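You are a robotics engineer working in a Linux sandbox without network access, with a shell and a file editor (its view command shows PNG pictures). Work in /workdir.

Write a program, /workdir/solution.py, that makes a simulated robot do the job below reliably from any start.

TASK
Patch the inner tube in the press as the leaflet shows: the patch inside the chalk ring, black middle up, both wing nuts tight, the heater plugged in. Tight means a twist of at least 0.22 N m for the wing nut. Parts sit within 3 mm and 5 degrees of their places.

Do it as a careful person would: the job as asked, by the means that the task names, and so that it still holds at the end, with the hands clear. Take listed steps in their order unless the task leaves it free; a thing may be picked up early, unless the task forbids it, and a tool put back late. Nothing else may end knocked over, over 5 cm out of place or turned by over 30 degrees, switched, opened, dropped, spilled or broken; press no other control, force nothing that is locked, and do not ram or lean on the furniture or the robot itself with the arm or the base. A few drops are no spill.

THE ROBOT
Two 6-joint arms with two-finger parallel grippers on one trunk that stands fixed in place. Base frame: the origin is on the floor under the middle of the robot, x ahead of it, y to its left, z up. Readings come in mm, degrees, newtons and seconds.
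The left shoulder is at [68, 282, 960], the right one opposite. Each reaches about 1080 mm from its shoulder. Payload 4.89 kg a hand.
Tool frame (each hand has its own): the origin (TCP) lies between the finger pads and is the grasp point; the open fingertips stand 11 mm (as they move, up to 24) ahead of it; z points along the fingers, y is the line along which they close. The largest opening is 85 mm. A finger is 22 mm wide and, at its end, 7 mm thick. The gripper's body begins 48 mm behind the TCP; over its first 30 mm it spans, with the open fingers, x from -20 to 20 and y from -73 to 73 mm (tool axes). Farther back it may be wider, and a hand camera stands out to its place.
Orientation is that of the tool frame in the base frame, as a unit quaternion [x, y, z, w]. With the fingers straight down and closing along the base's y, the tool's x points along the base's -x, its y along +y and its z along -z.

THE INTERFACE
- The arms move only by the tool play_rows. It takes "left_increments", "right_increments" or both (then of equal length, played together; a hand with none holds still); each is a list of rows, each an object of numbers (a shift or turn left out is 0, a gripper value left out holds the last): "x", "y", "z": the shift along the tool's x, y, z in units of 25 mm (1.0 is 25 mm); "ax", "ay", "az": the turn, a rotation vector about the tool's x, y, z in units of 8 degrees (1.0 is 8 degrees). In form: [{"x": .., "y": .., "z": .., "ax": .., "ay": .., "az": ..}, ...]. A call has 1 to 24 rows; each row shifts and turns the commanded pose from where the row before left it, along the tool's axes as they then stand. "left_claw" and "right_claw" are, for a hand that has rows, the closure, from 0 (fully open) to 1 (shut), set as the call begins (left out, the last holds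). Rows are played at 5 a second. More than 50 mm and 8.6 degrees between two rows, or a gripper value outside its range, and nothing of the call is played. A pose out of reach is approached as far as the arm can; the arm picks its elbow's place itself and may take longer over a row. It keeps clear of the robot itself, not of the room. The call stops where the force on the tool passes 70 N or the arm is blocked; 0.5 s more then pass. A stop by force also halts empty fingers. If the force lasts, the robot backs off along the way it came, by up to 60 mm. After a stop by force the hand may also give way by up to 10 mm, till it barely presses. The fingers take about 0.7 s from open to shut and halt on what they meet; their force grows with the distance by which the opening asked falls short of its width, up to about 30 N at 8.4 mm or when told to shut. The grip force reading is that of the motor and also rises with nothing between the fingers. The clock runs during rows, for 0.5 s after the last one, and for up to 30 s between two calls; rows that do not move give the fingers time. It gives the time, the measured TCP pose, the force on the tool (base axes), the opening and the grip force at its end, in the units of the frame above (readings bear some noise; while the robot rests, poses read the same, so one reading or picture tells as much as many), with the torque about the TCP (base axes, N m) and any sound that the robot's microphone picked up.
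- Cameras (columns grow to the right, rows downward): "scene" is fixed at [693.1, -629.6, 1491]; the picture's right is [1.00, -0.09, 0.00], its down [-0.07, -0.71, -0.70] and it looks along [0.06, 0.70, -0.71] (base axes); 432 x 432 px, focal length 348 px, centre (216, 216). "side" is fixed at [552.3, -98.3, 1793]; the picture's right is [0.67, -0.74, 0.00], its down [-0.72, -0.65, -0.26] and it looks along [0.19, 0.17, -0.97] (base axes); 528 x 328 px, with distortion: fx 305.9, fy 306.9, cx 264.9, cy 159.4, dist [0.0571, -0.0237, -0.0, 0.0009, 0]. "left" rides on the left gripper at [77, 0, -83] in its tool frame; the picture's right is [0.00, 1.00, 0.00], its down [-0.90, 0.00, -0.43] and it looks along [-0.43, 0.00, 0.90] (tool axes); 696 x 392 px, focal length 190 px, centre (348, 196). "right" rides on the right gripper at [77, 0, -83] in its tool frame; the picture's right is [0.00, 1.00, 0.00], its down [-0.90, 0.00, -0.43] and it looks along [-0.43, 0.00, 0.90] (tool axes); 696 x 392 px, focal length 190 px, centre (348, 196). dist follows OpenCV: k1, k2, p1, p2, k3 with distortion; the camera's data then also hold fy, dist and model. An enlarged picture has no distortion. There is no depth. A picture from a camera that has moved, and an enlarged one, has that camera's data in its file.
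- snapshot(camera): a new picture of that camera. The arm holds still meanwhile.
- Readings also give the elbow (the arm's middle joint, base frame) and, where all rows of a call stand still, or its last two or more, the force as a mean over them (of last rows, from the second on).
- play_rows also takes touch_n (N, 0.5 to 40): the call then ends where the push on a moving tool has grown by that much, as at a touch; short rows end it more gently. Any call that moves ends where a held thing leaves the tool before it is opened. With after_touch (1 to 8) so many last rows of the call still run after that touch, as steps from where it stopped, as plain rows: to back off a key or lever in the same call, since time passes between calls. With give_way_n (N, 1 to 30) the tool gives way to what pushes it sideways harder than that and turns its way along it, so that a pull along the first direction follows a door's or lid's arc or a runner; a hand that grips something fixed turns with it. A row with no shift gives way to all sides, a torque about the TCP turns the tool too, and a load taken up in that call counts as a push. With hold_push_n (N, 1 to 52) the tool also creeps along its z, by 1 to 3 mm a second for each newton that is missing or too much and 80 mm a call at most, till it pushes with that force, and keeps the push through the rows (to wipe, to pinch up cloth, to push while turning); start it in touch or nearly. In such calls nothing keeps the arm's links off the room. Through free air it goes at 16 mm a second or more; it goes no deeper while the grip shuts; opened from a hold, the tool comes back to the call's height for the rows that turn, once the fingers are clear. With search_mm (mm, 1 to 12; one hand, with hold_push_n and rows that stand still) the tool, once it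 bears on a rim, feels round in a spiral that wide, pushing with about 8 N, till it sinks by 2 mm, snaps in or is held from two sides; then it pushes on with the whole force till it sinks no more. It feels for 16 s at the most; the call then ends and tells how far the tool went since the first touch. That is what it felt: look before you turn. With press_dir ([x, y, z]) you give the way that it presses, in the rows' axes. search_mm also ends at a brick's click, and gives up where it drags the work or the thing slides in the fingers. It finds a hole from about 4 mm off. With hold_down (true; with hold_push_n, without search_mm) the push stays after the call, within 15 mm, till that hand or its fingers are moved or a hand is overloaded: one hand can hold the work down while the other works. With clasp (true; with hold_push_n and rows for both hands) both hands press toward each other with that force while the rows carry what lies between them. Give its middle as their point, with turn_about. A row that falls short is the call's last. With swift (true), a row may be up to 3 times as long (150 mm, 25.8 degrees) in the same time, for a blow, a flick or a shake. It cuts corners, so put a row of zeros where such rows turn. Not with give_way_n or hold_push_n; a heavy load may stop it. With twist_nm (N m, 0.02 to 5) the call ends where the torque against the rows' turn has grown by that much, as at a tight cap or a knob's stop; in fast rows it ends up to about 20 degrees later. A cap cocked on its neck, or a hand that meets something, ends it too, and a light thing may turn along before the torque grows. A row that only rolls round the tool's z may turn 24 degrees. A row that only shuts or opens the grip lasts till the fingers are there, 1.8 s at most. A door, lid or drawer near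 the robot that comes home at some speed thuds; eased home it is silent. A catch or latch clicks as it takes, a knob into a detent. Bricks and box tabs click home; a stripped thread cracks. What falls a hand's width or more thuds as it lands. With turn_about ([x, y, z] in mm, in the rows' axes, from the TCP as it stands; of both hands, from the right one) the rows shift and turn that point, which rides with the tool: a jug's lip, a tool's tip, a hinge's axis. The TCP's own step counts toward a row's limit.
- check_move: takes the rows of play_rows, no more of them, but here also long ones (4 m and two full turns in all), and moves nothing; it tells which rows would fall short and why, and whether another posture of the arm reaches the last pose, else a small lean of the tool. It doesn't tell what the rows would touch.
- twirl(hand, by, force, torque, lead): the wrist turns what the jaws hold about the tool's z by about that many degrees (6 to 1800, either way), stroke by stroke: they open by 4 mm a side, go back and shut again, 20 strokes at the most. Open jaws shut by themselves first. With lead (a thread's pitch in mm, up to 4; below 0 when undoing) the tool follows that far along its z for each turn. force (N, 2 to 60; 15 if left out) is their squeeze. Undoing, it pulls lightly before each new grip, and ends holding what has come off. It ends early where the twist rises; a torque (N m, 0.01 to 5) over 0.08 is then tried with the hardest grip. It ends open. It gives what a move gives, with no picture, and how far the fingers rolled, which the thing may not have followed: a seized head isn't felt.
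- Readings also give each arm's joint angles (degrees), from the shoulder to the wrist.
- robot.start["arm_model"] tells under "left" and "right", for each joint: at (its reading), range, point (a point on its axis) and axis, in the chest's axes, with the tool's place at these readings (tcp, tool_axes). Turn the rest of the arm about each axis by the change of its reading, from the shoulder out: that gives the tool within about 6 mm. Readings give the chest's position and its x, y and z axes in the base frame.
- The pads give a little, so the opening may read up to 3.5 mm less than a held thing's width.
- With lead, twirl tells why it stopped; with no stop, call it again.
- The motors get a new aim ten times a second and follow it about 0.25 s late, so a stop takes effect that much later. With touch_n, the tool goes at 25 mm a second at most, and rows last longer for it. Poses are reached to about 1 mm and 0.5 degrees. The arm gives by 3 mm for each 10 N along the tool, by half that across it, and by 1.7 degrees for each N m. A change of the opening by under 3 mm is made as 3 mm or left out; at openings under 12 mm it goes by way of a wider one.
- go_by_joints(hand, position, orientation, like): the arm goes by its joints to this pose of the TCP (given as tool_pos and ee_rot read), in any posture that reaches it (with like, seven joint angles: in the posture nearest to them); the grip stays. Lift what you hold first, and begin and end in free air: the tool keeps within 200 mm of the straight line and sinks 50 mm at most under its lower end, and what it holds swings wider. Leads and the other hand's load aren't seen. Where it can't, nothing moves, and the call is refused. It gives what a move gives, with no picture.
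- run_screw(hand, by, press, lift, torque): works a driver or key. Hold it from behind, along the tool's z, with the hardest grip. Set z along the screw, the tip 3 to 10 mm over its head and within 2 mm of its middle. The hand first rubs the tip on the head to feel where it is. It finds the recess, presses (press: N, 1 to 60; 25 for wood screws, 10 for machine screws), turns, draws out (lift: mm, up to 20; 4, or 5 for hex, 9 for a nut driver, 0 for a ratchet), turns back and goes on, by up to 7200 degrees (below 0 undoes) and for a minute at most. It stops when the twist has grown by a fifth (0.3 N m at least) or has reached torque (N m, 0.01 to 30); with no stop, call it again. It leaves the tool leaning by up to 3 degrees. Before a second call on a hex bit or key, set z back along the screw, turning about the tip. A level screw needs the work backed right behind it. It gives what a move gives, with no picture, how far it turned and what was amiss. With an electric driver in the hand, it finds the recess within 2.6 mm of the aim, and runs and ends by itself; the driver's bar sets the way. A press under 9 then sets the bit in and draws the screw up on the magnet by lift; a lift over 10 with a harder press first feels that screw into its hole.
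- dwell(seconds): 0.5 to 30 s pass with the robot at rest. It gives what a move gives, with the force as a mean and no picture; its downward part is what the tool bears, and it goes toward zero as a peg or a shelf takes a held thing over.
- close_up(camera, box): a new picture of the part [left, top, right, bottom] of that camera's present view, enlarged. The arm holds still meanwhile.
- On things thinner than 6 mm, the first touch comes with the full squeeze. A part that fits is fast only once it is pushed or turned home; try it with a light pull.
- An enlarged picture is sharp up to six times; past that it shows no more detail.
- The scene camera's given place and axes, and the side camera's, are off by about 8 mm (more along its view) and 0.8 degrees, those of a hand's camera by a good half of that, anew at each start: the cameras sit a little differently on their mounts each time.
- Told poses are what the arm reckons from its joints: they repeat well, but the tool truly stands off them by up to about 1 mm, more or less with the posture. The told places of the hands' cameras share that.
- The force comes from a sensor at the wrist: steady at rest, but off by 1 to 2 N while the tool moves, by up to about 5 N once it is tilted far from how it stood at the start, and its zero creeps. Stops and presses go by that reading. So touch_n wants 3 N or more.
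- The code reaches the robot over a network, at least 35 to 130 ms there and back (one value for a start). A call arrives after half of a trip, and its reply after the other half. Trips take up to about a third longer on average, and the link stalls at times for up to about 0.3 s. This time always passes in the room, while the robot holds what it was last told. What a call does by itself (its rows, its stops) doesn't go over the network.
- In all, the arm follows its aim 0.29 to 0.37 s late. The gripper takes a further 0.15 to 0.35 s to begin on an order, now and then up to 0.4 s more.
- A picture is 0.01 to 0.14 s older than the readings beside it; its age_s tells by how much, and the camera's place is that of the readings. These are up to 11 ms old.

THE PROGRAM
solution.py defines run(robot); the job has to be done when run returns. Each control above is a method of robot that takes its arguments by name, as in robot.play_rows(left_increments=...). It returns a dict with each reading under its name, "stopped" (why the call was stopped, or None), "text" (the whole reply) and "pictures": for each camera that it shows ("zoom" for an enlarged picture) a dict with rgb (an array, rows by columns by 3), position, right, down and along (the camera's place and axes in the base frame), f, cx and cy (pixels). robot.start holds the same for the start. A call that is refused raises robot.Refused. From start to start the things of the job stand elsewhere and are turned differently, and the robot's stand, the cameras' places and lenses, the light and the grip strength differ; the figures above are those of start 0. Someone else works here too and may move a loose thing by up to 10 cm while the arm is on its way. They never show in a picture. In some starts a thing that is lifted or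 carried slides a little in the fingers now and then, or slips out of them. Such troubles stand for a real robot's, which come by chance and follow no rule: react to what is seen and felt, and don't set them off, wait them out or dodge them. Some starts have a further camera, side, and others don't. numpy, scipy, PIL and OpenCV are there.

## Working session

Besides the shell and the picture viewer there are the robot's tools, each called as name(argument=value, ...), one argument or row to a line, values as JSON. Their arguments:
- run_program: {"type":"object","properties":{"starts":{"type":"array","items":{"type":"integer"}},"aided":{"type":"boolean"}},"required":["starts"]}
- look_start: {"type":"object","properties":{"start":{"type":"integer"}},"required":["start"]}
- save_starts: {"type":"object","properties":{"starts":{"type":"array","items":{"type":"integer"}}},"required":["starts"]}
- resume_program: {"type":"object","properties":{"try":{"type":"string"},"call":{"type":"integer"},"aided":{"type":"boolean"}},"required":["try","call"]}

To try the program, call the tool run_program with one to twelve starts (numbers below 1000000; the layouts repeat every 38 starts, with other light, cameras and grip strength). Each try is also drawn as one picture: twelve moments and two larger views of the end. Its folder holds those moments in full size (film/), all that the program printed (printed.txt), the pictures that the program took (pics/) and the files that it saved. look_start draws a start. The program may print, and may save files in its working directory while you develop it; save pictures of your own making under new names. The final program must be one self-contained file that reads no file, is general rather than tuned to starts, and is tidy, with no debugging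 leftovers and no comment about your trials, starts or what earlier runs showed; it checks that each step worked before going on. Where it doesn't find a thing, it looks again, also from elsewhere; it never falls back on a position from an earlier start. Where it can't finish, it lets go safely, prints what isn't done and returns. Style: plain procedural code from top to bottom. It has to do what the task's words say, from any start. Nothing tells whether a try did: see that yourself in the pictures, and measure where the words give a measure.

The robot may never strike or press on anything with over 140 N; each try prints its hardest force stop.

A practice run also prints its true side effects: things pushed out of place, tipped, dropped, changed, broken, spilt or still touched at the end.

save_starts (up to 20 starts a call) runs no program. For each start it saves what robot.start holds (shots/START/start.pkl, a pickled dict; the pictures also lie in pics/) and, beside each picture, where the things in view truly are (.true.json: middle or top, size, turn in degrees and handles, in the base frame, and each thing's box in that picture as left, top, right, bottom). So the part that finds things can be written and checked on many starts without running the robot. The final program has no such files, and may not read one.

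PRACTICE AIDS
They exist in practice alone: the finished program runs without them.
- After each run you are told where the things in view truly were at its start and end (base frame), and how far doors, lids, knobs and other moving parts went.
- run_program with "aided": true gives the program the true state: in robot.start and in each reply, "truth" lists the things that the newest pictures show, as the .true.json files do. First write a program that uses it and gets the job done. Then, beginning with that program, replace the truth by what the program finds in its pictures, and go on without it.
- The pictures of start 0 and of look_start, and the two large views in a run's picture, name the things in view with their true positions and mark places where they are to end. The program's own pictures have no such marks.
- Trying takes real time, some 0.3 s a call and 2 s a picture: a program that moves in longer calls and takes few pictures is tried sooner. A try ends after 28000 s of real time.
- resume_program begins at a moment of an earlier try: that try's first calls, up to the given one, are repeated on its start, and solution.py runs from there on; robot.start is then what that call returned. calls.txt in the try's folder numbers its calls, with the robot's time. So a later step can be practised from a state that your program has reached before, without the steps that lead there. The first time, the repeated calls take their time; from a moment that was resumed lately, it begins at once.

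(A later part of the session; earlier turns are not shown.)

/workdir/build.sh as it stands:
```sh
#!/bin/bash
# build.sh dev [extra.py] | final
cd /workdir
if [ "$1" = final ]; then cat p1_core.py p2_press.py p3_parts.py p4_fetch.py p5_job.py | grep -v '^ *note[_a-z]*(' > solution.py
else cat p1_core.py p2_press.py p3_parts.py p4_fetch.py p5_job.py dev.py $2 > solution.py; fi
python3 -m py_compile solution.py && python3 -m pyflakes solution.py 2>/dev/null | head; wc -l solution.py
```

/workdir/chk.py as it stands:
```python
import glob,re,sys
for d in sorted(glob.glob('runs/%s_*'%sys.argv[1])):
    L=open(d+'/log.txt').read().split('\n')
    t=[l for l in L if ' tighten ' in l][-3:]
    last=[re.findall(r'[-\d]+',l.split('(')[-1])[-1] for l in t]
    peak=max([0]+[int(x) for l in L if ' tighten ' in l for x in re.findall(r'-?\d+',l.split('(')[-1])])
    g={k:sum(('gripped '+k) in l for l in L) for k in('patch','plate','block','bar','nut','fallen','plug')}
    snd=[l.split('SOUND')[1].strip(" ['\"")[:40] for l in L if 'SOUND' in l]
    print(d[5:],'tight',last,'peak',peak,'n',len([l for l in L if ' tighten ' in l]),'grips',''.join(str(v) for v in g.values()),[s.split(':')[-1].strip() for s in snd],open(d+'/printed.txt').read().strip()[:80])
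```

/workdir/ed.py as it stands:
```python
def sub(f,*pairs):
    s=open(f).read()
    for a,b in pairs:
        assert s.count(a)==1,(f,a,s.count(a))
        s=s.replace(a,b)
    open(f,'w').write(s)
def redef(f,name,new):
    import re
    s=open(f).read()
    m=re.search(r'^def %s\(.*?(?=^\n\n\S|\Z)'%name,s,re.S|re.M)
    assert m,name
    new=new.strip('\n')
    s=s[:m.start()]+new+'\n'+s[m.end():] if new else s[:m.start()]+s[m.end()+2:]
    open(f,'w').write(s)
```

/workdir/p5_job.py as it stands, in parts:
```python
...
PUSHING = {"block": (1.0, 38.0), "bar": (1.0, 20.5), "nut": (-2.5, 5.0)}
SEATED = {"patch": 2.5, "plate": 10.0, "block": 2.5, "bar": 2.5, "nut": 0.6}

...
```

run_program(
  starts=[160,161,162,163,164,165,166,167,168,169,170,171],
)

```text
start 160: the program ran to its end; ended at 741 s after 444 calls; force stops 0; side effects: none; picture: runs/075_start160/film.png
truly, at the start (base frame, mm): rubber patch middle [744.0, 82.0, 761.0], turned -102.0 degrees; round mould plate middle [724.0, -36.0, 744.0], turned 0.0 degrees; heater block middle [704.0, 225.0, 762.0], turned 29.0 degrees; clamp bar middle [777.0, -325.0, 745.0], turned 96.0 degrees; wing nut middle [915.0, -243.0, 750.0], turned -136.0 degrees; wing nut middle [772.0, -386.0, 750.0], turned -45.0 degrees; heater plug middle [989.0, -215.0, 749.0], turned 82.0 degrees; patch rest middle [744.0, 82.0, 750.0], turned -102.0 degrees
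truly, at the end (base frame, mm): rubber patch middle [840.0, -65.0, 781.0], turned -126.0 degrees; round mould plate middle [840.0, -66.0, 787.0], turned -26.0 degrees; heater block middle [840.0, -65.0, 813.0], turned -91.0 degrees; clamp bar middle [840.0, -65.0, 822.0], turned 90.0 degrees; wing nut middle [786.0, -65.0, 837.0], turned 165.0 degrees; wing nut middle [894.0, -65.0, 837.0], turned -22.0 degrees; heater plug middle [840.0, -65.0, 848.0], turned 0.0 degrees; blue lead middle [729.0, 461.0, 743.0]; orange lead middle [729.0, 559.0, 743.0]

start 161: the program ran to its end; ended at 712 s after 420 calls; force stops 0; side effects: none; picture: runs/075_start161/film.png
truly, at the start (base frame, mm): rubber patch middle [613.0, 39.0, 761.0], turned -117.0 degrees; round mould plate middle [638.0, -78.0, 744.0], turned -4.0 degrees; heater block middle [668.0, 202.0, 762.0], turned 168.0 degrees; clamp bar middle [737.0, -324.0, 745.0], turned 155.0 degrees; wing nut middle [563.0, -114.0, 750.0], turned -161.0 degrees; wing nut middle [625.0, -278.0, 750.0], turned -158.0 degrees; heater plug middle [860.0, -193.0, 749.0], turned 90.0 degrees; blue plug middle [726.0, 438.0, 746.0], turned -90.0 degrees; blue lead middle [629.0, 461.0, 743.0]; blue plug middle [726.0, 484.0, 746.0], turned -90.0 degrees; patch rest middle [613.0, 39.0, 750.0], turned -117.0 degrees; orange plug middle [726.0, 536.0, 746.0], turned -90.0 degrees; orange lead middle [629.0, 559.0, 743.0]; orange plug middle [726.0, 582.0, 746.0], turned -90.0 degrees
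truly, at the end (base frame, mm): rubber patch middle [740.0, -66.0, 781.0], turned -153.0 degrees; round mould plate middle [740.0, -66.0, 787.0], turned -16.0 degrees; heater block middle [740.0, -65.0, 813.0], turned 90.0 degrees; clamp bar middle [740.0, -65.0, 822.0], turned 90.0 degrees; wing nut middle [686.0, -65.0, 837.0], turned 169.0 degrees; wing nut middle [794.0, -65.0, 837.0], turned 158.0 degrees; heater plug middle [740.0, -65.0, 848.0], turned 0.0 degrees; blue lead middle [629.0, 461.0, 743.0]; orange lead middle [629.0, 559.0, 743.0]; blue plug middle [726.0, 438.0, 746.0], turned -90.0 degrees; blue plug middle [726.0, 484.0, 746.0], turned -90.0 degrees; orange plug middle [726.0, 536.0, 746.0], turned -90.0 degrees; orange plug middle [726.0, 582.0, 746.0], turned -90.0 degrees

start 162: the program ran to its end; ended at 825 s after 433 calls; force stops 0; side effects: none; picture: runs/075_start162/film.png
truly, at the start (base frame, mm): rubber patch middle [675.0, 52.0, 761.0], turned -99.0 degrees; round mould plate middle [696.0, 260.0, 744.0], turned 14.0 degrees; heater block middle [696.0, 367.0, 762.0], turned 68.0 degrees; clamp bar middle [779.0, -171.0, 745.0], turned 51.0 degrees; wing nut middle [745.0, 171.0, 750.0], turned -79.0 degrees; wing nut middle [761.0, -66.0, 750.0], turned -168.0 degrees; heater plug middle [967.0, -79.0, 749.0], turned 88.0 degrees; patch rest middle [675.0, 52.0, 750.0], turned -99.0 degrees
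truly, at the end (base frame, mm): rubber patch middle [840.0, 35.0, 781.0], turned -121.0 degrees; round mould plate middle [841.0, 35.0, 787.0], turned 17.0 degrees; heater block middle [841.0, 35.0, 813.0], turned 89.0 degrees; clamp bar middle [840.0, 35.0, 822.0], turned 90.0 degrees; wing nut middle [894.0, 35.0, 837.0], turned -23.0 degrees; wing nut middle [786.0, 35.0, 837.0], turned 169.0 degrees; heater plug middle [841.0, 35.0, 848.0], turned 0.0 degrees; blue lead middle [729.0, 561.0, 743.0]

start 163: the program ran to its end; ended at 738 s after 431 calls; force stops 0; side effects: none; picture: runs/075_start163/film.png
truly, at the start (base frame, mm): rubber patch middle [636.0, -28.0, 761.0], turned -125.0 degrees; round mould plate middle [667.0, -165.0, 744.0], turned -105.0 degrees; heater block middle [690.0, 125.0, 762.0], turned 47.0 degrees; clamp bar middle [687.0, -411.0, 745.0], turned -106.0 degrees; wing nut middle [606.0, -295.0, 750.0], turned 124.0 degrees; wing nut middle [731.0, -313.0, 750.0], turned 75.0 degrees; heater plug middle [953.0, -287.0, 749.0], turned 84.0 degrees; patch rest middle [636.0, -28.0, 750.0], turned -125.0 degrees; blue lead middle [679.0, 361.0, 743.0]; blue plug middle [776.0, 338.0, 746.0], turned -90.0 degrees; blue plug middle [776.0, 384.0, 746.0], turned -90.0 degrees
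truly, at the end (base frame, mm): rubber patch middle [790.0, -165.0, 781.0], turned -149.0 degrees; round mould plate middle [790.0, -166.0, 787.0], turned -117.0 degrees; heater block middle [790.0, -165.0, 813.0], turned 90.0 degrees; clamp bar middle [789.0, -165.0, 822.0], turned -90.0 degrees; wing nut middle [844.0, -165.0, 837.0], turned 157.0 degrees; wing nut middle [736.0, -165.0, 837.0], turned 171.0 degrees; heater plug middle [790.0, -165.0, 848.0], turned 1.0 degrees; orange lead middle [679.0, 459.0, 743.0]; blue lead middle [679.0, 361.0, 743.0]; orange plug middle [776.0, 436.0, 746.0], turned -90.0 degrees; orange plug middle [776.0, 482.0, 746.0], turned -90.0 degrees

start 164: the program ran to its end; ended at 756 s after 462 calls; force stops 0; side effects: none; picture: runs/075_start164/film.png
truly, at the start (base frame, mm): rubber patch middle [587.0, 41.0, 761.0], turned -109.0 degrees; round mould plate middle [584.0, -68.0, 744.0], turned -41.0 degrees; heater block middle [674.0, 148.0, 762.0], turned 173.0 degrees; clamp bar middle [749.0, -343.0, 745.0], turned -172.0 degrees; wing nut middle [606.0, -224.0, 750.0], turned 152.0 degrees; wing nut middle [611.0, -287.0, 750.0], turned -64.0 degrees; heater plug middle [863.0, -219.0, 749.0], turned 89.0 degrees; patch rest middle [587.0, 41.0, 750.0], turned -109.0 degrees; blue lead middle [629.0, 411.0, 743.0]; blue plug middle [726.0, 388.0, 746.0], turned -90.0 degrees; blue plug middle [726.0, 434.0, 746.0], turned -90.0 degrees
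truly, at the end (base frame, mm): rubber patch middle [741.0, -115.0, 781.0], turned -146.0 degrees; round mould plate middle [741.0, -116.0, 787.0], turned -65.0 degrees; heater block middle [740.0, -115.0, 813.0], turned 90.0 degrees; clamp bar middle [739.0, -115.0, 822.0], turned -90.0 degrees; wing nut middle [794.0, -115.0, 837.0], turned 160.0 degrees; wing nut middle [686.0, -115.0, 837.0], turned -14.0 degrees; heater plug middle [740.0, -116.0, 848.0], turned 0.0 degrees; blue lead middle [629.0, 411.0, 743.0]; orange lead middle [629.0, 509.0, 743.0]; blue plug middle [726.0, 434.0, 746.0], turned -90.0 degrees; orange plug middle [726.0, 486.0, 746.0], turned -90.0 degrees; blue plug middle [726.0, 388.0, 746.0], turned -90.0 degrees; orange plug middle [726.0, 532.0, 746.0], turned -90.0 degrees; purple plug middle [726.0, 584.0, 746.0], turned -90.0 degrees

start 165: the program ran to its end; ended at 765 s after 426 calls; force stops 0; side effects: none; picture: runs/075_start165/film.png
truly, at the start (base frame, mm): rubber patch middle [709.0, 96.0, 761.0], turned -86.0 degrees; round mould plate middle [706.0, -82.0, 744.0], turned 157.0 degrees; heater block middle [759.0, 266.0, 762.0], turned -137.0 degrees; clamp bar middle [763.0, -336.0, 745.0], turned -61.0 degrees; wing nut middle [698.0, -219.0, 750.0], turned 22.0 degrees; wing nut middle [764.0, -221.0, 750.0], turned 144.0 degrees; heater plug middle [974.0, -171.0, 749.0], turned 83.0 degrees; patch rest middle [709.0, 96.0, 750.0], turned -86.0 degrees; blue lead middle [729.0, 461.0, 743.0]; blue plug middle [826.0, 438.0, 746.0], turned -90.0 degrees
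truly, at the end (base frame, mm): rubber patch middle [840.0, -64.0, 781.0], turned -125.0 degrees; round mould plate middle [840.0, -64.0, 787.0], turned 145.0 degrees; heater block middle [841.0, -65.0, 813.0], turned -90.0 degrees; clamp bar middle [839.0, -65.0, 822.0], turned -90.0 degrees; wing nut middle [894.0, -65.0, 837.0], turned -26.0 degrees; wing nut middle [786.0, -65.0, 837.0], turned 171.0 degrees; heater plug middle [841.0, -65.0, 848.0], turned 0.0 degrees; blue lead middle [729.0, 461.0, 743.0]; orange lead middle [729.0, 559.0, 743.0]

start 166: the program ran to its end; ended at 750 s after 452 calls; force stops 0; side effects: none; picture: runs/075_start166/film.png
truly, at the start (base frame, mm): rubber patch middle [679.0, 35.0, 761.0], turned -103.0 degrees; round mould plate middle [901.0, 119.0, 744.0], turned -44.0 degrees; heater block middle [819.0, 330.0, 762.0], turned 128.0 degrees; clamp bar middle [864.0, -338.0, 745.0], turned 10.0 degrees; wing nut middle [745.0, -173.0, 750.0], turned 151.0 degrees; wing nut middle [715.0, -86.0, 750.0], turned -111.0 degrees; heater plug middle [958.0, -184.0, 749.0], turned 84.0 degrees; blue lead middle [729.0, 461.0, 743.0]; patch rest middle [679.0, 35.0, 750.0], turned -103.0 degrees; blue plug middle [826.0, 438.0, 746.0], turned -90.0 degrees; blue plug middle [826.0, 484.0, 746.0], turned -90.0 degrees
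truly, at the end (base frame, mm): rubber patch middle [839.0, -65.0, 781.0], turned -124.0 degrees; round mould plate middle [841.0, -64.0, 787.0], turned -10.0 degrees; heater block middle [841.0, -65.0, 813.0], turned 90.0 degrees; clamp bar middle [840.0, -66.0, 822.0], turned 90.0 degrees; wing nut middle [786.0, -65.0, 837.0], turned 172.0 degrees; wing nut middle [894.0, -65.0, 837.0], turned 157.0 degrees; heater plug middle [840.0, -65.0, 848.0], turned 0.0 degrees; blue lead middle [729.0, 461.0, 743.0]; orange lead middle [729.0, 559.0, 743.0]

start 167: the program ran to its end; ended at 728 s after 446 calls; force stops 0; side effects: none; picture: runs/075_start167/film.png
truly, at the start (base frame, mm): rubber patch middle [677.0, 23.0, 761.0], turned -68.0 degrees; round mould plate middle [686.0, 110.0, 744.0], turned -91.0 degrees; heater block middle [696.0, 246.0, 762.0], turned -3.0 degrees; clamp bar middle [715.0, -394.0, 745.0], turned -70.0 degrees; wing nut middle [624.0, -145.0, 750.0], turned 112.0 degrees; wing nut middle [641.0, -81.0, 750.0], turned 138.0 degrees; heater plug middle [909.0, -248.0, 749.0], turned 88.0 degrees; patch rest middle [677.0, 23.0, 750.0], turned -68.0 degrees; blue lead middle [679.0, 411.0, 743.0]
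truly, at the end (base frame, mm): rubber patch middle [790.0, -115.0, 781.0], turned -91.0 degrees; round mould plate middle [790.0, -114.0, 787.0], turned -115.0 degrees; heater block middle [790.0, -116.0, 813.0], turned -90.0 degrees; clamp bar middle [789.0, -115.0, 822.0], turned -90.0 degrees; wing nut middle [736.0, -115.0, 837.0], turned 165.0 degrees; wing nut middle [844.0, -115.0, 837.0], turned 156.0 degrees; heater plug middle [790.0, -116.0, 848.0], turned 0.0 degrees; blue lead middle [679.0, 411.0, 743.0]; orange lead middle [679.0, 509.0, 743.0]; blue plug middle [776.0, 434.0, 746.0], turned -90.0 degrees; orange plug middle [776.0, 486.0, 746.0], turned -90.0 degrees

start 168: the program ran to its end; ended at 901 s after 499 calls; force stops 0; side effects: none; picture: runs/075_start168/film.png
truly, at the start (base frame, mm): rubber patch middle [584.0, 5.0, 761.0], turned -85.0 degrees; round mould plate middle [749.0, -279.0, 744.0], turned -30.0 degrees; heater block middle [631.0, 167.0, 762.0], turned -179.0 degrees; clamp bar middle [747.0, -410.0, 745.0], turned 138.0 degrees; wing nut middle [613.0, -118.0, 750.0], turned -83.0 degrees; wing nut middle [612.0, -358.0, 750.0], turned 147.0 degrees; heater plug middle [836.0, -266.0, 749.0], turned 92.0 degrees; patch rest middle [584.0, 5.0, 750.0], turned -85.0 degrees; blue lead middle [629.0, 411.0, 743.0]
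truly, at the end (base frame, mm): rubber patch middle [740.0, -114.0, 781.0], turned -107.0 degrees; round mould plate middle [741.0, -115.0, 787.0], turned -59.0 degrees; heater block middle [740.0, -116.0, 813.0], turned 90.0 degrees; clamp bar middle [740.0, -115.0, 822.0], turned 90.0 degrees; wing nut middle [686.0, -115.0, 837.0], turned -4.0 degrees; wing nut middle [794.0, -115.0, 837.0], turned 157.0 degrees; heater plug middle [740.0, -116.0, 848.0], turned 0.0 degrees; blue lead middle [629.0, 411.0, 743.0]; orange lead middle [629.0, 509.0, 743.0]; blue plug middle [726.0, 434.0, 746.0], turned -90.0 degrees; orange plug middle [726.0, 486.0, 746.0], turned -90.0 degrees; blue plug middle [726.0, 388.0, 746.0], turned -90.0 degrees; orange plug middle [726.0, 532.0, 746.0], turned -90.0 degrees; purple plug middle [726.0, 584.0, 746.0], turned -90.0 degrees

start 169: the program ran to its end; ended at 753 s after 433 calls; force stops 0; side effects: none; picture: runs/075_start169/film.png
truly, at the start (base frame, mm): rubber patch middle [666.0, 31.0, 761.0], turned -100.0 degrees; round mould plate middle [695.0, 260.0, 744.0], turned 18.0 degrees; heater block middle [816.0, 305.0, 762.0], turned -81.0 degrees; clamp bar middle [977.0, -344.0, 745.0], turned 72.0 degrees; wing nut middle [811.0, -357.0, 750.0], turned -45.0 degrees; wing nut middle [675.0, -197.0, 750.0], turned -76.0 degrees; heater plug middle [961.0, -153.0, 749.0], turned 83.0 degrees; patch rest middle [666.0, 31.0, 750.0], turned -100.0 degrees
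truly, at the end (base frame, mm): rubber patch middle [840.0, -14.0, 781.0], turned -122.0 degrees; round mould plate middle [841.0, -15.0, 787.0], turned 21.0 degrees; heater block middle [840.0, -15.0, 813.0], turned -90.0 degrees; clamp bar middle [840.0, -15.0, 822.0], turned 90.0 degrees; wing nut middle [786.0, -15.0, 837.0], turned -24.0 degrees; wing nut middle [894.0, -15.0, 837.0], turned -11.0 degrees; heater plug middle [840.0, -15.0, 848.0], turned 0.0 degrees; blue lead middle [729.0, 511.0, 743.0]; orange lead middle [729.0, 609.0, 743.0]

start 170: the program ran to its end; ended at 925 s after 525 calls; force stops 0; side effects: none; picture: runs/075_start170/film.png
truly, at the start (base frame, mm): rubber patch middle [785.0, -13.0, 761.0], turned -111.0 degrees; round mould plate middle [911.0, 73.0, 744.0], turned 43.0 degrees; heater block middle [808.0, 182.0, 762.0], turned -93.0 degrees; clamp bar middle [952.0, -469.0, 745.0], turned -101.0 degrees; wing nut middle [748.0, -307.0, 750.0], turned 177.0 degrees; wing nut middle [745.0, -181.0, 750.0], turned -97.0 degrees; heater plug middle [1005.0, -309.0, 749.0], turned 87.0 degrees
truly, at the end (base frame, mm): rubber patch middle [890.0, -165.0, 781.0], turned -133.0 degrees; round mould plate middle [891.0, -165.0, 787.0], turned 16.0 degrees; heater block middle [890.0, -165.0, 813.0], turned -90.0 degrees; clamp bar middle [889.0, -166.0, 822.0], turned -90.0 degrees; wing nut middle [944.0, -165.0, 837.0], turned 166.0 degrees; wing nut middle [836.0, -165.0, 837.0], turned 151.0 degrees; heater plug middle [890.0, -165.0, 848.0], turned 0.0 degrees

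start 171: the program ran to its end; ended at 732 s after 437 calls; force stops 0; side effects: none; picture: runs/075_start171/film.png
truly, at the start (base frame, mm): rubber patch middle [696.0, 18.0, 761.0], turned -81.0 degrees; round mould plate middle [630.0, -128.0, 744.0], turned 136.0 degrees; heater block middle [720.0, 168.0, 762.0], turned 110.0 degrees; clamp bar middle [716.0, -457.0, 745.0], turned 84.0 degrees; wing nut middle [703.0, -345.0, 750.0], turned -30.0 degrees; wing nut middle [660.0, -285.0, 750.0], turned -54.0 degrees; heater plug middle [899.0, -240.0, 749.0], turned 96.0 degrees; blue lead middle [679.0, 361.0, 743.0]; blue plug middle [776.0, 338.0, 746.0], turned -90.0 degrees; patch rest middle [696.0, 18.0, 750.0], turned -81.0 degrees; blue plug middle [776.0, 384.0, 746.0], turned -90.0 degrees; orange lead middle [679.0, 459.0, 743.0]; orange plug middle [776.0, 436.0, 746.0], turned -90.0 degrees; orange plug middle [776.0, 482.0, 746.0], turned -90.0 degrees
truly, at the end (base frame, mm): rubber patch middle [789.0, -165.0, 781.0], turned -104.0 degrees; round mould plate middle [791.0, -166.0, 787.0], turned 125.0 degrees; heater block middle [791.0, -165.0, 813.0], turned 90.0 degrees; clamp bar middle [790.0, -165.0, 822.0], turned 90.0 degrees; wing nut middle [844.0, -165.0, 837.0], turned -23.0 degrees; wing nut middle [736.0, -165.0, 837.0], turned -8.0 degrees; heater plug middle [791.0, -165.0, 848.0], turned 0.0 degrees; orange lead middle [679.0, 459.0, 743.0]; blue lead middle [679.0, 361.0, 743.0]; orange plug middle [776.0, 436.0, 746.0], turned -90.0 degrees; orange plug middle [776.0, 482.0, 746.0], turned -90.0 degrees
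```

```bash
cd /workdir; python3 chk.py 075; grep -h "lowered nut" runs/075*/log.txt | awk '{print $7}' | tr -d ']' | sort -n | tr '\n' ' '; echo; grep -h "circled" runs/075*/log.txt | wc -l; grep -h " pull " runs/075*/log.txt | awk '{print $4}' | sort -n | tr '\n' ' '; echo; for k in block bar; do grep -h "lowered $k" runs/075*/log.txt | awk '{print $7}' | tr -d ']' | sort -n | tr '\n' ' '; echo; done
```

```text
075_start160 tight ['31', '30', '31'] peak 46 n 7 grips 1111201 ['snap'] 
075_start161 tight ['33', '30', '30'] peak 48 n 6 grips 1111201 ['snap'] 
075_start162 tight ['33', '33', '34'] peak 51 n 6 grips 1111201 ['snap'] 
075_start163 tight ['30', '30', '32'] peak 40 n 7 grips 1111201 ['snap'] 
075_start164 tight ['30', '31', '30'] peak 42 n 7 grips 1112201 ['snap'] 
075_start165 tight ['30', '35', '31'] peak 50 n 7 grips 1111201 ['snap'] 
075_start166 tight ['30', '32', '32'] peak 49 n 7 grips 1112201 ['snap'] 
075_start167 tight ['30', '33', '35'] peak 49 n 7 grips 1111201 ['snap'] 
075_start168 tight ['32', '30', '30'] peak 48 n 6 grips 1211201 ['snap'] 
075_start169 tight ['32', '32', '30'] peak 50 n 7 grips 1112201 ['snap'] 
075_start170 tight ['34', '32', '30'] peak 52 n 7 grips 1422201 ['snap'] 
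075_start171 tight ['30', '31', '30'] peak 45 n 7 grips 1111301 ['snap'] 
-1.27 -1.18 -1.03 -1.01 -1.00 -0.99 -0.94 -0.82 -0.82 -0.81 -0.77 -0.77 -0.74 -0.69 -0.69 -0.67 -0.66 -0.63 -0.56 -0.52 -0.41 -0.22 -0.15 0.25 
25
0.00 0.00 0.00 0.00 0.00 0.00 0.00 0.00 0.00 0.00 0.00 0.00 0.00 0.00 0.00 0.00 0.00 0.00 0.00 0.00 0.00 0.00 0.10 0.10 
-0.90 -0.78 -0.65 -0.60 -0.52 -0.47 -0.32 -0.27 -0.25 -0.23 -0.13 0.11 
-0.79 -0.74 -0.48 -0.47 -0.42 -0.36 -0.34 -0.29 -0.13 -0.06 0.02 0.15 
```

```bash
cd /workdir && python3 - <<'E'
from ed import *
sub('p5_job.py',('"nut": 0.6}','"nut": 1.0}'))
E
./build.sh final && cp solution.py final_v8.py && mkdir -p old/v8 && cp p?_*.py old/v8/
grep -n "note\|truth\|open(\|pickle\|import " solution.py; awk 'length>120{print FILENAME": "FNR}' solution.py
python3 - <<'E'
import ast,re
s=open('/workdir/solution.py').read(); t=ast.parse(s)
names=[n.name for n in t.body if isinstance(n,(ast.FunctionDef,ast.ClassDef))]+[x.id for n in t.body if isinstance(n,ast.Assign) for tt in n.targets for x in ast.walk(tt) if isinstance(x,ast.Name)]
print('unused',[n for n in names if len(re.findall(r'\b%s\b'%n,s))<2])
for f in t.body:
    if isinstance(f,ast.FunctionDef):
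        st={x.id for x in ast.walk(f) if isinstance(x,ast.Name) and isinstance(x.ctx,ast.Store)}|{a.arg for a in f.args.args}
        ld={x.id for x in ast.walk(f) if isinstance(x,ast.Name) and isinstance(x.ctx,ast.Load)}
        u=st-ld-{'_'}
        if u: print(f.name,u)
E
grep -n "#" solution.py | cut -c1-150; sed -n '/^def circle/,/^def lying_on_press/p' solution.py
```

```text
1436 solution.py
5:from itertools import product
7:import cv2
8:import numpy as np
9:from scipy.optimize import least_squares
10:from scipy.spatial.transform import Rotation as Rot
unused []
16:WORKPLACE = np.array([770.0, -40.0, -180.0])  # middle of the first survey, from the chest
49:# ---------------------------------------------------------------- arms
200:# ---------------------------------------------------------------- cameras
278:# ---------------------------------------------------------------- the press
282:BASE = np.array([75.0, 90.0])  # half the length of its sides
286:TUBE_BEND = 150.0  # the tube's middle line runs at this distance round the oblong TUBE_CORE
448:# ---------------------------------------------------------------- the loose parts
604:# ---------------------------------------------------------------- finding and taking a part
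606:# width between the fingers, opening asked to hold it, height of the fingertips over its underside
616:# the turns of the hand from the part's own yaw, and the pitches, with which it can be gripped
622:DRAGGING = {"nut": 5.5, "fallen nut": 5.5, "plug": 15.0}  # cost of first dragging a part clear of the press
623:WING_PLAY = 33.0  # degrees that a nut can turn between the pads till its wings meet them
1033:# ---------------------------------------------------------------- the stack
1036:# heights over its seat between which a part is pushed down the studs, and below which it counts as seated
1147:# ---------------------------------------------------------------- the wing nuts
1151:LOOSE_TURN = 2100.0  # degrees that bring a nut from the start of its thread to just above the bar
1297:# ---------------------------------------------------------------- the plug
1410:# ---------------------------------------------------------------- the job
def circle(hand):
    """Circle under the present push, so that a nut that is caught on the stud's chamfer drops onto the thread."""
    steps = np.diff([np.zeros(3), *ring_points(1.3, 12), np.zeros(3)], axis=0)
    play(hand, [row(tool(hand)[1].T @ step) for step in steps] + [row()] * 2)


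def sink(hand, kind, place, axes):
    """Lower the tool to place; on the studs, push gently and yield sideways to what rubs. Returns the height left."""
    low, high = PUSHING.get(kind, (0.0, 0.0))
    play(hand, [row()] * 2)
    free = reading(hand, "wrist_force")
    move(hand, place - UP * 4, axes, step=2.5, touch_n=4.0)
    for _ in range(12):
        gap = tool(hand)[0][2] - place[2]
        if not low < gap < high:
            break
        shift(hand, vec(*np.clip((reading(hand, "wrist_force") - free)[:2] / 8, -0.7, 0.7), -1.2), rest=2)
        if reading(hand, "wrist_force")[2] - free[2] > 7:
            if kind == "nut":
                circle(hand)
            if reading(hand, "wrist_force")[2] - free[2] > 4:
                break
        if gap > 5:
            shift(hand, UP * -(gap + 1), step=2.0, touch_n=4.0)
    return tool(hand)[0][2] - place[2]


def lower(hand, kind, held, seat, clear):
    """Lower the held part from clear above its seat, feeling round if it catches; else put it back on the table."""
    for nudge in NUDGES:
        if kind != "plate":
            held = held_pose(hand, kind, held)
        place, axes = tool_for(held, seat + nudge, press_frame(hand))
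        level = axes
        if spare_reach(hand, place + UP * clear, axes) < 1:
            axes = leaning_out(hand, place + UP * clear, yaw_and_lean(axes)[0])
            place, axes = tool_for(held, seat + nudge, axes @ held[1])
        if not holds(hand, kind) or axes[:, 2] @ level[:, 2] < np.cos(np.radians(5)) or axes[2, 2] > -0.85:
            break
        settle(hand, place + UP * clear, axes)
        gap = sink(hand, kind, place, axes)
        corner = place[2] + axes[2, 2] * finger_reach(width(hand)) - 11 * abs(axes[2, 0])
        if holds(hand, kind) and gap < SEATED[kind] + max(seat[2] - corner, 0):
            return True
        shift(hand, UP * (clear - gap + 2), rest=1)
    if not empty(hand, kind):
        put_back(hand, held)
    return False


def lying_on_press(hand, kind, seat):
```

run_program(
  starts=[172,173,174,175,176,177,178,179,180,181,182,183],
)

```text
start 172: the program ran to its end; ended at 757 s after 430 calls; force stops 0; side effects: none; picture: runs/076_start172/film.png
truly, at the start (base frame, mm): rubber patch middle [587.0, 115.0, 761.0], turned -58.0 degrees; round mould plate middle [684.0, 71.0, 744.0], turned 0.0 degrees; heater block middle [660.0, 243.0, 762.0], turned -126.0 degrees; clamp bar middle [605.0, -115.0, 745.0], turned -27.0 degrees; wing nut middle [853.0, -267.0, 748.0], turned 32.0 degrees; wing nut middle [574.0, -319.0, 750.0], turned 70.0 degrees; heater plug middle [858.0, -195.0, 749.0], turned 87.0 degrees; patch rest middle [587.0, 115.0, 750.0], turned -58.0 degrees
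truly, at the end (base frame, mm): rubber patch middle [739.0, -65.0, 781.0], turned -95.0 degrees; round mould plate middle [741.0, -65.0, 787.0], turned 4.0 degrees; heater block middle [740.0, -65.0, 813.0], turned -90.0 degrees; clamp bar middle [739.0, -65.0, 822.0], turned -90.0 degrees; wing nut middle [686.0, -65.0, 837.0], turned 173.0 degrees; wing nut middle [794.0, -65.0, 837.0], turned -18.0 degrees; heater plug middle [740.0, -65.0, 848.0], turned 0.0 degrees; blue lead middle [629.0, 461.0, 743.0]; orange lead middle [629.0, 559.0, 743.0]; blue plug middle [726.0, 438.0, 746.0], turned -90.0 degrees; blue plug middle [726.0, 484.0, 746.0], turned -90.0 degrees; orange plug middle [726.0, 536.0, 746.0], turned -90.0 degrees; orange plug middle [726.0, 582.0, 746.0], turned -90.0 degrees

start 173: the program ran to its end; ended at 813 s after 455 calls; force stops 0; side effects: none; picture: runs/076_start173/film.png
truly, at the start (base frame, mm): rubber patch middle [685.0, 132.0, 761.0], turned -73.0 degrees; round mould plate middle [735.0, 271.0, 744.0], turned -43.0 degrees; heater block middle [656.0, 404.0, 762.0], turned 24.0 degrees; clamp bar middle [793.0, -265.0, 745.0], turned 85.0 degrees; wing nut middle [707.0, -3.0, 750.0], turned -170.0 degrees; wing nut middle [691.0, -149.0, 750.0], turned -92.0 degrees; heater plug middle [999.0, -80.0, 749.0], turned 86.0 degrees; patch rest middle [685.0, 132.0, 750.0], turned -73.0 degrees
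truly, at the end (base frame, mm): rubber patch middle [840.0, 36.0, 781.0], turned -108.0 degrees; round mould plate middle [841.0, 35.0, 787.0], turned -39.0 degrees; heater block middle [840.0, 35.0, 813.0], turned 90.0 degrees; clamp bar middle [841.0, 36.0, 822.0], turned 90.0 degrees; wing nut middle [786.0, 35.0, 837.0], turned 158.0 degrees; wing nut middle [894.0, 35.0, 837.0], turned -16.0 degrees; heater plug middle [840.0, 35.0, 848.0], turned 0.0 degrees; blue lead middle [729.0, 561.0, 743.0]

start 174: the program ran to its end; ended at 740 s after 432 calls; force stops 0; side effects: none; picture: runs/076_start174/film.png
truly, at the start (base frame, mm): rubber patch middle [529.0, -54.0, 761.0], turned -111.0 degrees; round mould plate middle [658.0, 186.0, 744.0], turned -154.0 degrees; heater block middle [626.0, 61.0, 762.0], turned -178.0 degrees; clamp bar middle [589.0, -402.0, 745.0], turned -98.0 degrees; wing nut middle [568.0, -203.0, 750.0], turned 9.0 degrees; wing nut middle [562.0, -156.0, 750.0], turned 92.0 degrees; heater plug middle [836.0, -228.0, 749.0], turned 80.0 degrees; patch rest middle [529.0, -54.0, 750.0], turned -111.0 degrees
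truly, at the end (base frame, mm): rubber patch middle [689.0, -115.0, 781.0], turned -130.0 degrees; round mould plate middle [690.0, -115.0, 787.0], turned 164.0 degrees; heater block middle [690.0, -115.0, 813.0], turned 90.0 degrees; clamp bar middle [691.0, -115.0, 822.0], turned -90.0 degrees; wing nut middle [636.0, -115.0, 837.0], turned -23.0 degrees; wing nut middle [744.0, -115.0, 837.0], turned -35.0 degrees; heater plug middle [690.0, -115.0, 848.0], turned 0.0 degrees; blue lead middle [579.0, 411.0, 743.0]; orange lead middle [579.0, 509.0, 743.0]; blue plug middle [676.0, 434.0, 746.0], turned -90.0 degrees; orange plug middle [676.0, 486.0, 746.0], turned -90.0 degrees; blue plug middle [676.0, 388.0, 746.0], turned -90.0 degrees; orange plug middle [676.0, 532.0, 746.0], turned -90.0 degrees; purple plug middle [676.0, 584.0, 746.0], turned -90.0 degrees

start 175: the program ran to its end; ended at 1139 s after 613 calls; force stops 0; side effects: none; picture: runs/076_start175/film.png
truly, at the start (base frame, mm): rubber patch middle [663.0, 135.0, 761.0], turned -94.0 degrees; round mould plate middle [629.0, 0.0, 744.0], turned -140.0 degrees; heater block middle [701.0, 261.0, 762.0], turned 169.0 degrees; clamp bar middle [784.0, -217.0, 745.0], turned 164.0 degrees; wing nut middle [621.0, -141.0, 750.0], turned 29.0 degrees; wing nut middle [651.0, -75.0, 750.0], turned -19.0 degrees; heater plug middle [945.0, -96.0, 749.0], turned 81.0 degrees; blue lead middle [679.0, 511.0, 743.0]; blue plug middle [776.0, 488.0, 746.0], turned -90.0 degrees; blue plug middle [776.0, 534.0, 746.0], turned -90.0 degrees; orange lead middle [679.0, 609.0, 743.0]; orange plug middle [776.0, 586.0, 746.0], turned -90.0 degrees; patch rest middle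 [663.0, 135.0, 750.0], turned -94.0 degrees
truly, at the end (base frame, mm): rubber patch middle [790.0, -15.0, 781.0], turned -140.0 degrees; round mould plate middle [790.0, -15.0, 787.0], turned -167.0 degrees; heater block middle [790.0, -15.0, 813.0], turned 90.0 degrees; clamp bar middle [790.0, -16.0, 822.0], turned 90.0 degrees; wing nut middle [844.0, -15.0, 837.0], turned -26.0 degrees; wing nut middle [736.0, -15.0, 837.0], turned -12.0 degrees; heater plug middle [790.0, -15.0, 848.0], turned 0.0 degrees; blue lead middle [679.0, 511.0, 743.0]; orange lead middle [679.0, 609.0, 743.0]; blue plug middle [776.0, 488.0, 746.0], turned -90.0 degrees

start 176: the program ran to its end; ended at 708 s after 436 calls; force stops 0; side effects: none; picture: runs/076_start176/film.png
truly, at the start (base frame, mm): rubber patch middle [602.0, 184.0, 761.0], turned -115.0 degrees; round mould plate middle [691.0, -131.0, 744.0], turned 161.0 degrees; heater block middle [678.0, 373.0, 762.0], turned 164.0 degrees; clamp bar middle [633.0, -233.0, 745.0], turned -60.0 degrees; wing nut middle [571.0, 89.0, 750.0], turned -113.0 degrees; wing nut middle [539.0, -18.0, 750.0], turned -111.0 degrees; heater plug middle [862.0, -116.0, 749.0], turned 97.0 degrees; blue plug middle [726.0, 538.0, 746.0], turned -90.0 degrees; blue lead middle [629.0, 561.0, 743.0]; blue plug middle [726.0, 584.0, 746.0], turned -90.0 degrees; orange plug middle [726.0, 636.0, 746.0], turned -90.0 degrees; orange lead middle [629.0, 659.0, 743.0]; orange plug middle [726.0, 682.0, 746.0], turned -90.0 degrees; patch rest middle [602.0, 184.0, 750.0], turned -115.0 degrees; purple plug middle [726.0, 734.0, 746.0], turned -90.0 degrees
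truly, at the end (base frame, mm): rubber patch middle [740.0, 35.0, 781.0], turned -153.0 degrees; round mould plate middle [741.0, 35.0, 787.0], turned 153.0 degrees; heater block middle [740.0, 34.0, 813.0], turned 90.0 degrees; clamp bar middle [741.0, 35.0, 822.0], turned -90.0 degrees; wing nut middle [686.0, 35.0, 837.0], turned 153.0 degrees; wing nut middle [794.0, 35.0, 837.0], turned 143.0 degrees; heater plug middle [740.0, 34.0, 848.0], turned 0.0 degrees; blue lead middle [629.0, 561.0, 743.0]; orange lead middle [629.0, 659.0, 743.0]; blue plug middle [726.0, 538.0, 746.0], turned -90.0 degrees; blue plug middle [726.0, 584.0, 746.0], turned -90.0 degrees; patch rest middle [602.0, 184.0, 750.0], turned -115.0 degrees

start 177: the program ran to its end; ended at 729 s after 436 calls; force stops 0; side effects: none; picture: runs/076_start177/film.png
truly, at the start (base frame, mm): rubber patch middle [565.0, 199.0, 761.0], turned -87.0 degrees; round mould plate middle [693.0, 258.0, 744.0], turned 62.0 degrees; heater block middle [667.0, 432.0, 762.0], turned -91.0 degrees; clamp bar middle [606.0, -113.0, 745.0], turned -7.0 degrees; wing nut middle [625.0, 41.0, 750.0], turned -90.0 degrees; wing nut middle [612.0, -273.0, 750.0], turned -16.0 degrees; heater plug middle [862.0, -117.0, 749.0], turned 93.0 degrees; blue plug middle [726.0, 538.0, 746.0], turned -90.0 degrees; blue lead middle [629.0, 561.0, 743.0]; patch rest middle [565.0, 199.0, 750.0], turned -87.0 degrees; blue plug middle [726.0, 584.0, 746.0], turned -90.0 degrees; heater lead middle [941.0, -107.0, 744.0]; orange plug middle [726.0, 636.0, 746.0], turned -90.0 degrees; orange lead middle [629.0, 659.0, 743.0]
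truly, at the end (base frame, mm): rubber patch middle [740.0, 35.0, 781.0], turned -141.0 degrees; round mould plate middle [741.0, 35.0, 787.0], turned 64.0 degrees; heater block middle [740.0, 35.0, 813.0], turned -91.0 degrees; clamp bar middle [740.0, 35.0, 822.0], turned -90.0 degrees; wing nut middle [686.0, 35.0, 837.0], turned 149.0 degrees; wing nut middle [794.0, 35.0, 837.0], turned -33.0 degrees; heater plug middle [740.0, 35.0, 848.0], turned 0.0 degrees; blue lead middle [629.0, 561.0, 743.0]; orange lead middle [629.0, 659.0, 743.0]; blue plug middle [726.0, 538.0, 746.0], turned -90.0 degrees; patch rest middle [565.0, 199.0, 750.0], turned -87.0 degrees; blue plug middle [726.0, 584.0, 746.0], turned -90.0 degrees

start 178: the program ran to its end; ended at 1060 s after 610 calls; force stops 0; side effects: none; picture: runs/076_start178/film.png
truly, at the start (base frame, mm): rubber patch middle [700.0, 17.0, 761.0], turned -61.0 degrees; round mould plate middle [664.0, -264.0, 744.0], turned -61.0 degrees; heater block middle [775.0, 228.0, 762.0], turned 47.0 degrees; clamp bar middle [727.0, -337.0, 745.0], turned -91.0 degrees; wing nut middle [667.0, -398.0, 750.0], turned 121.0 degrees; wing nut middle [641.0, -63.0, 750.0], turned -136.0 degrees; heater plug middle [915.0, -247.0, 749.0], turned 83.0 degrees; patch rest middle [700.0, 17.0, 750.0], turned -61.0 degrees; blue lead middle [679.0, 361.0, 743.0]; blue plug middle [776.0, 338.0, 746.0], turned -90.0 degrees; blue plug middle [776.0, 384.0, 746.0], turned -90.0 degrees; orange lead middle [679.0, 459.0, 743.0]; orange plug middle [776.0, 436.0, 746.0], turned -90.0 degrees
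truly, at the end (base frame, mm): rubber patch middle [790.0, -165.0, 781.0], turned -83.0 degrees; round mould plate middle [791.0, -165.0, 787.0], turned -58.0 degrees; heater block middle [791.0, -165.0, 813.0], turned 90.0 degrees; clamp bar middle [790.0, -166.0, 822.0], turned -90.0 degrees; wing nut middle [844.0, -165.0, 837.0], turned -22.0 degrees; wing nut middle [736.0, -165.0, 837.0], turned 162.0 degrees; heater plug middle [791.0, -165.0, 848.0], turned 0.0 degrees; orange lead middle [679.0, 459.0, 743.0]; blue lead middle [679.0, 361.0, 743.0]; orange plug middle [776.0, 436.0, 746.0], turned -90.0 degrees; orange plug middle [776.0, 482.0, 746.0], turned -90.0 degrees

start 179: the program ran to its end; ended at 705 s after 422 calls; force stops 0; side effects: none; picture: runs/076_start179/film.png
truly, at the start (base frame, mm): rubber patch middle [655.0, 101.0, 761.0], turned -65.0 degrees; round mould plate middle [613.0, -55.0, 744.0], turned -23.0 degrees; heater block middle [624.0, 322.0, 762.0], turned 37.0 degrees; clamp bar middle [685.0, -374.0, 745.0], turned -89.0 degrees; wing nut middle [612.0, -201.0, 750.0], turned -34.0 degrees; wing nut middle [669.0, -274.0, 750.0], turned 71.0 degrees; heater plug middle [885.0, -194.0, 749.0], turned 91.0 degrees; patch rest middle [655.0, 101.0, 750.0], turned -65.0 degrees; heater lead middle [954.0, -200.0, 744.0]
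truly, at the end (base frame, mm): rubber patch middle [739.0, -65.0, 781.0], turned -102.0 degrees; round mould plate middle [740.0, -66.0, 787.0], turned -32.0 degrees; heater block middle [740.0, -65.0, 813.0], turned 89.0 degrees; clamp bar middle [741.0, -65.0, 822.0], turned -90.0 degrees; wing nut middle [794.0, -65.0, 837.0], turned -22.0 degrees; wing nut middle [686.0, -65.0, 837.0], turned -16.0 degrees; heater plug middle [740.0, -65.0, 849.0], turned -1.0 degrees; blue lead middle [629.0, 461.0, 743.0]; orange lead middle [629.0, 559.0, 743.0]; blue plug middle [726.0, 438.0, 746.0], turned -90.0 degrees; blue plug middle [726.0, 484.0, 746.0], turned -90.0 degrees; orange plug middle [726.0, 536.0, 746.0], turned -90.0 degrees; orange plug middle [726.0, 582.0, 746.0], turned -90.0 degrees

start 180: the program ran to its end; ended at 766 s after 433 calls; force stops 0; side effects: none; picture: runs/076_start180/film.png
truly, at the start (base frame, mm): rubber patch middle [538.0, 110.0, 761.0], turned -87.0 degrees; round mould plate middle [587.0, -30.0, 744.0], turned -20.0 degrees; heater block middle [567.0, 292.0, 762.0], turned -45.0 degrees; clamp bar middle [703.0, -272.0, 745.0], turned 19.0 degrees; wing nut middle [618.0, -151.0, 750.0], turned 5.0 degrees; wing nut middle [639.0, -101.0, 750.0], turned -95.0 degrees; heater plug middle [833.0, -61.0, 749.0], turned 84.0 degrees; patch rest middle [538.0, 110.0, 750.0], turned -87.0 degrees; blue lead middle [579.0, 561.0, 743.0]; blue plug middle [676.0, 538.0, 746.0], turned -90.0 degrees
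truly, at the end (base frame, mm): rubber patch middle [690.0, 35.0, 781.0], turned -111.0 degrees; round mould plate middle [691.0, 35.0, 787.0], turned -39.0 degrees; heater block middle [690.0, 35.0, 813.0], turned -90.0 degrees; clamp bar middle [690.0, 35.0, 822.0], turned 89.0 degrees; wing nut middle [744.0, 35.0, 837.0], turned -23.0 degrees; wing nut middle [636.0, 35.0, 837.0], turned 159.0 degrees; heater plug middle [690.0, 35.0, 848.0], turned -1.0 degrees; blue lead middle [579.0, 561.0, 743.0]; blue plug middle [676.0, 538.0, 746.0], turned -90.0 degrees; orange lead middle [579.0, 659.0, 743.0]; blue plug middle [676.0, 584.0, 746.0], turned -90.0 degrees; orange plug middle [676.0, 636.0, 746.0], turned -90.0 degrees

start 181: the program ran to its end; ended at 748 s after 441 calls; force stops 0; side effects: none; picture: runs/076_start181/film.png
truly, at the start (base frame, mm): rubber patch middle [726.0, 66.0, 761.0], turned -95.0 degrees; round mould plate middle [791.0, 162.0, 744.0], turned -158.0 degrees; heater block middle [806.0, 289.0, 762.0], turned -10.0 degrees; clamp bar middle [896.0, -359.0, 745.0], turned -176.0 degrees; wing nut middle [689.0, -407.0, 750.0], turned -135.0 degrees; wing nut middle [722.0, -51.0, 750.0], turned 125.0 degrees; heater plug middle [980.0, -188.0, 749.0], turned 82.0 degrees; patch rest middle [726.0, 66.0, 750.0], turned -95.0 degrees
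truly, at the end (base frame, mm): rubber patch middle [840.0, -65.0, 781.0], turned -117.0 degrees; round mould plate middle [840.0, -65.0, 787.0], turned -153.0 degrees; heater block middle [840.0, -65.0, 813.0], turned -91.0 degrees; clamp bar middle [840.0, -65.0, 822.0], turned -90.0 degrees; wing nut middle [786.0, -65.0, 837.0], turned 173.0 degrees; wing nut middle [894.0, -65.0, 837.0], turned 156.0 degrees; heater plug middle [840.0, -65.0, 848.0], turned 0.0 degrees; blue lead middle [729.0, 461.0, 743.0]; orange lead middle [729.0, 559.0, 743.0]

start 182: the program ran to its end; ended at 743 s after 450 calls; force stops 0; side effects: none; picture: runs/076_start182/film.png
truly, at the start (base frame, mm): rubber patch middle [741.0, 56.0, 761.0], turned -62.0 degrees; round mould plate middle [701.0, 93.0, 744.0], turned 140.0 degrees; heater block middle [733.0, 194.0, 762.0], turned 92.0 degrees; clamp bar middle [802.0, -321.0, 745.0], turned 114.0 degrees; wing nut middle [713.0, -161.0, 750.0], turned 164.0 degrees; wing nut middle [669.0, 111.0, 750.0], turned -95.0 degrees; heater plug middle [997.0, -200.0, 749.0], turned 83.0 degrees; patch rest middle [741.0, 56.0, 750.0], turned -62.0 degrees
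truly, at the end (base frame, mm): rubber patch middle [841.0, -65.0, 781.0], turned -84.0 degrees; round mould plate middle [840.0, -65.0, 787.0], turned 158.0 degrees; heater block middle [841.0, -65.0, 813.0], turned 90.0 degrees; clamp bar middle [841.0, -65.0, 822.0], turned 90.0 degrees; wing nut middle [786.0, -65.0, 837.0], turned 163.0 degrees; wing nut middle [894.0, -65.0, 837.0], turned 158.0 degrees; heater plug middle [841.0, -65.0, 848.0], turned -1.0 degrees; blue lead middle [729.0, 461.0, 743.0]; orange lead middle [729.0, 559.0, 743.0]

start 183: the program ran to its end; ended at 716 s after 419 calls; force stops 0; side effects: none; picture: runs/076_start183/film.png
truly, at the start (base frame, mm): rubber patch middle [584.0, 62.0, 761.0], turned -105.0 degrees; round mould plate middle [600.0, -39.0, 744.0], turned 87.0 degrees; heater block middle [651.0, 274.0, 762.0], turned 161.0 degrees; clamp bar middle [618.0, -201.0, 745.0], turned -67.0 degrees; wing nut middle [651.0, -107.0, 750.0], turned 112.0 degrees; wing nut middle [647.0, -309.0, 750.0], turned -99.0 degrees; heater plug middle [903.0, -144.0, 749.0], turned 89.0 degrees; patch rest middle [584.0, 62.0, 750.0], turned -105.0 degrees
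truly, at the end (base frame, mm): rubber patch middle [740.0, -14.0, 781.0], turned -141.0 degrees; round mould plate middle [740.0, -14.0, 787.0], turned 63.0 degrees; heater block middle [740.0, -15.0, 813.0], turned 90.0 degrees; clamp bar middle [740.0, -15.0, 822.0], turned -90.0 degrees; wing nut middle [686.0, -15.0, 837.0], turned 171.0 degrees; wing nut middle [794.0, -15.0, 837.0], turned 153.0 degrees; heater plug middle [740.0, -15.0, 848.0], turned 0.0 degrees; blue lead middle [629.0, 511.0, 743.0]; orange lead middle [629.0, 609.0, 743.0]; blue plug middle [726.0, 488.0, 746.0], turned -90.0 degrees; blue plug middle [726.0, 534.0, 746.0], turned -90.0 degrees; orange plug middle [726.0, 586.0, 746.0], turned -90.0 degrees
```

```bash
cd /workdir; cmp solution.py final_v8.py && cmp solution.py runs/076_start172/solution.py && echo same; for d in runs/076_start*; do echo "$d printed: $(wc -c < $d/printed.txt)"; done; ls runs/076_start175; head -c 1500 runs/076_start175/calls.txt; echo ...; tail -n 12 runs/076_start175/calls.txt | cut -c1-260; cat chk.py
```

```text
same
runs/076_start172 printed: 0
runs/076_start173 printed: 0
runs/076_start174 printed: 0
runs/076_start175 printed: 0
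runs/076_start176 printed: 0
runs/076_start177 printed: 0
runs/076_start178 printed: 0
runs/076_start179 printed: 0
runs/076_start180 printed: 0
runs/076_start181 printed: 0
runs/076_start182 printed: 0
runs/076_start183 printed: 0
calls.txt
film
film.png
pics
printed.txt
solution.py
1 2.0 s play_rows
2 2.1 s close_up
3 4.3 s play_rows
4 4.4 s close_up
5 6.8 s play_rows
6 9.8 s play_rows
7 9.9 s close_up
8 13.5 s play_rows
9 13.6 s close_up
10 17.8 s play_rows
11 17.9 s close_up
12 20.8 s play_rows
13 20.9 s close_up
14 25.1 s play_rows
15 25.2 s close_up
16 28.8 s play_rows
17 32.8 s play_rows
18 32.9 s close_up
19 36.5 s play_rows
20 36.6 s close_up
21 40.8 s play_rows
22 40.9 s close_up
23 43.8 s play_rows
24 43.9 s close_up
25 48.1 s play_rows
26 48.2 s close_up
27 51.8 s play_rows
28 54.3 s play_rows
29 54.4 s close_up
30 56.6 s play_rows
31 59.4 s play_rows
32 59.5 s close_up
33 62.2 s play_rows
34 66.4 s play_rows
35 66.5 s close_up
36 69.7 s play_rows
37 69.8 s close_up
38 70.8 s play_rows
39 71.8 s play_rows
40 72.8 s play_rows
41 73.8 s play_rows
42 76.1 s play_rows
43 77.5 s play_rows
44 80.9 s play_rows
45 81.0 s close_up
46 82.2 s play_rows
47 83.1 s play_rows
48 84.1 s play_rows
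49 85.1 s play_rows
50 86.3 s play_rows
51 88.5 s play_rows
52 89.9 s play_rows
53 91.7 s play_rows
54 91.8 s close_up
55 91.9 s close_up
56 94.3 s play_rows
57 94.5 s close_up
58 95.5 s play_rows
59 96.5 s play_rows
60 97.5 s play_rows
61 98.4 s play_rows
62 100.6 s play_rows
63 102.0 s play_rows
64 103.4 s play_rows
65 103.5 s close_up
66 104.8 s play_rows
67 105.8 s play_rows
68 107.0 s play_rows
69 109.7 s play_rows
70 111.0 s play_rows
71 112.8 s play_rows
72 112.9 s close_up
73 113.1 s close_up
74 115.7 s play_rows
75 115.8 s close_up
76 118.7 s play_rows
77 11...
602 1119.2 s play_rows
603 1120.6 s play_rows
604 1122.0 s play_rows
605 1123.3 s play_rows
606 1124.7 s play_rows
607 1126.1 s play_rows
608 1127.9 s play_rows
609 1129.7 s play_rows
610 1131.9 s play_rows
611 1132.0 s close_up
612 1135.3 s play_rows
613 1139.1 s play_rows
import glob,re,sys
for d in sorted(glob.glob('runs/%s_*'%sys.argv[1])):
    L=open(d+'/log.txt').read().split('\n')
    t=[l for l in L if ' tighten ' in l][-3:]
    last=[re.findall(r'[-\d]+',l.split('(')[-1])[-1] for l in t]
    peak=max([0]+[int(x) for l in L if ' tighten ' in l for x in re.findall(r'-?\d+',l.split('(')[-1])])
    g={k:sum(('gripped '+k) in l for l in L) for k in('patch','plate','block','bar','nut','fallen','plug')}
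    snd=[l.split('SOUND')[1].strip(" ['\"")[:40] for l in L if 'SOUND' in l]
    print(d[5:],'tight',last,'peak',peak,'n',len([l for l in L if ' tighten ' in l]),'grips',''.join(str(v) for v in g.values()),[s.split(':')[-1].strip() for s in snd],open(d+'/printed.txt').read().strip()[:80])
```

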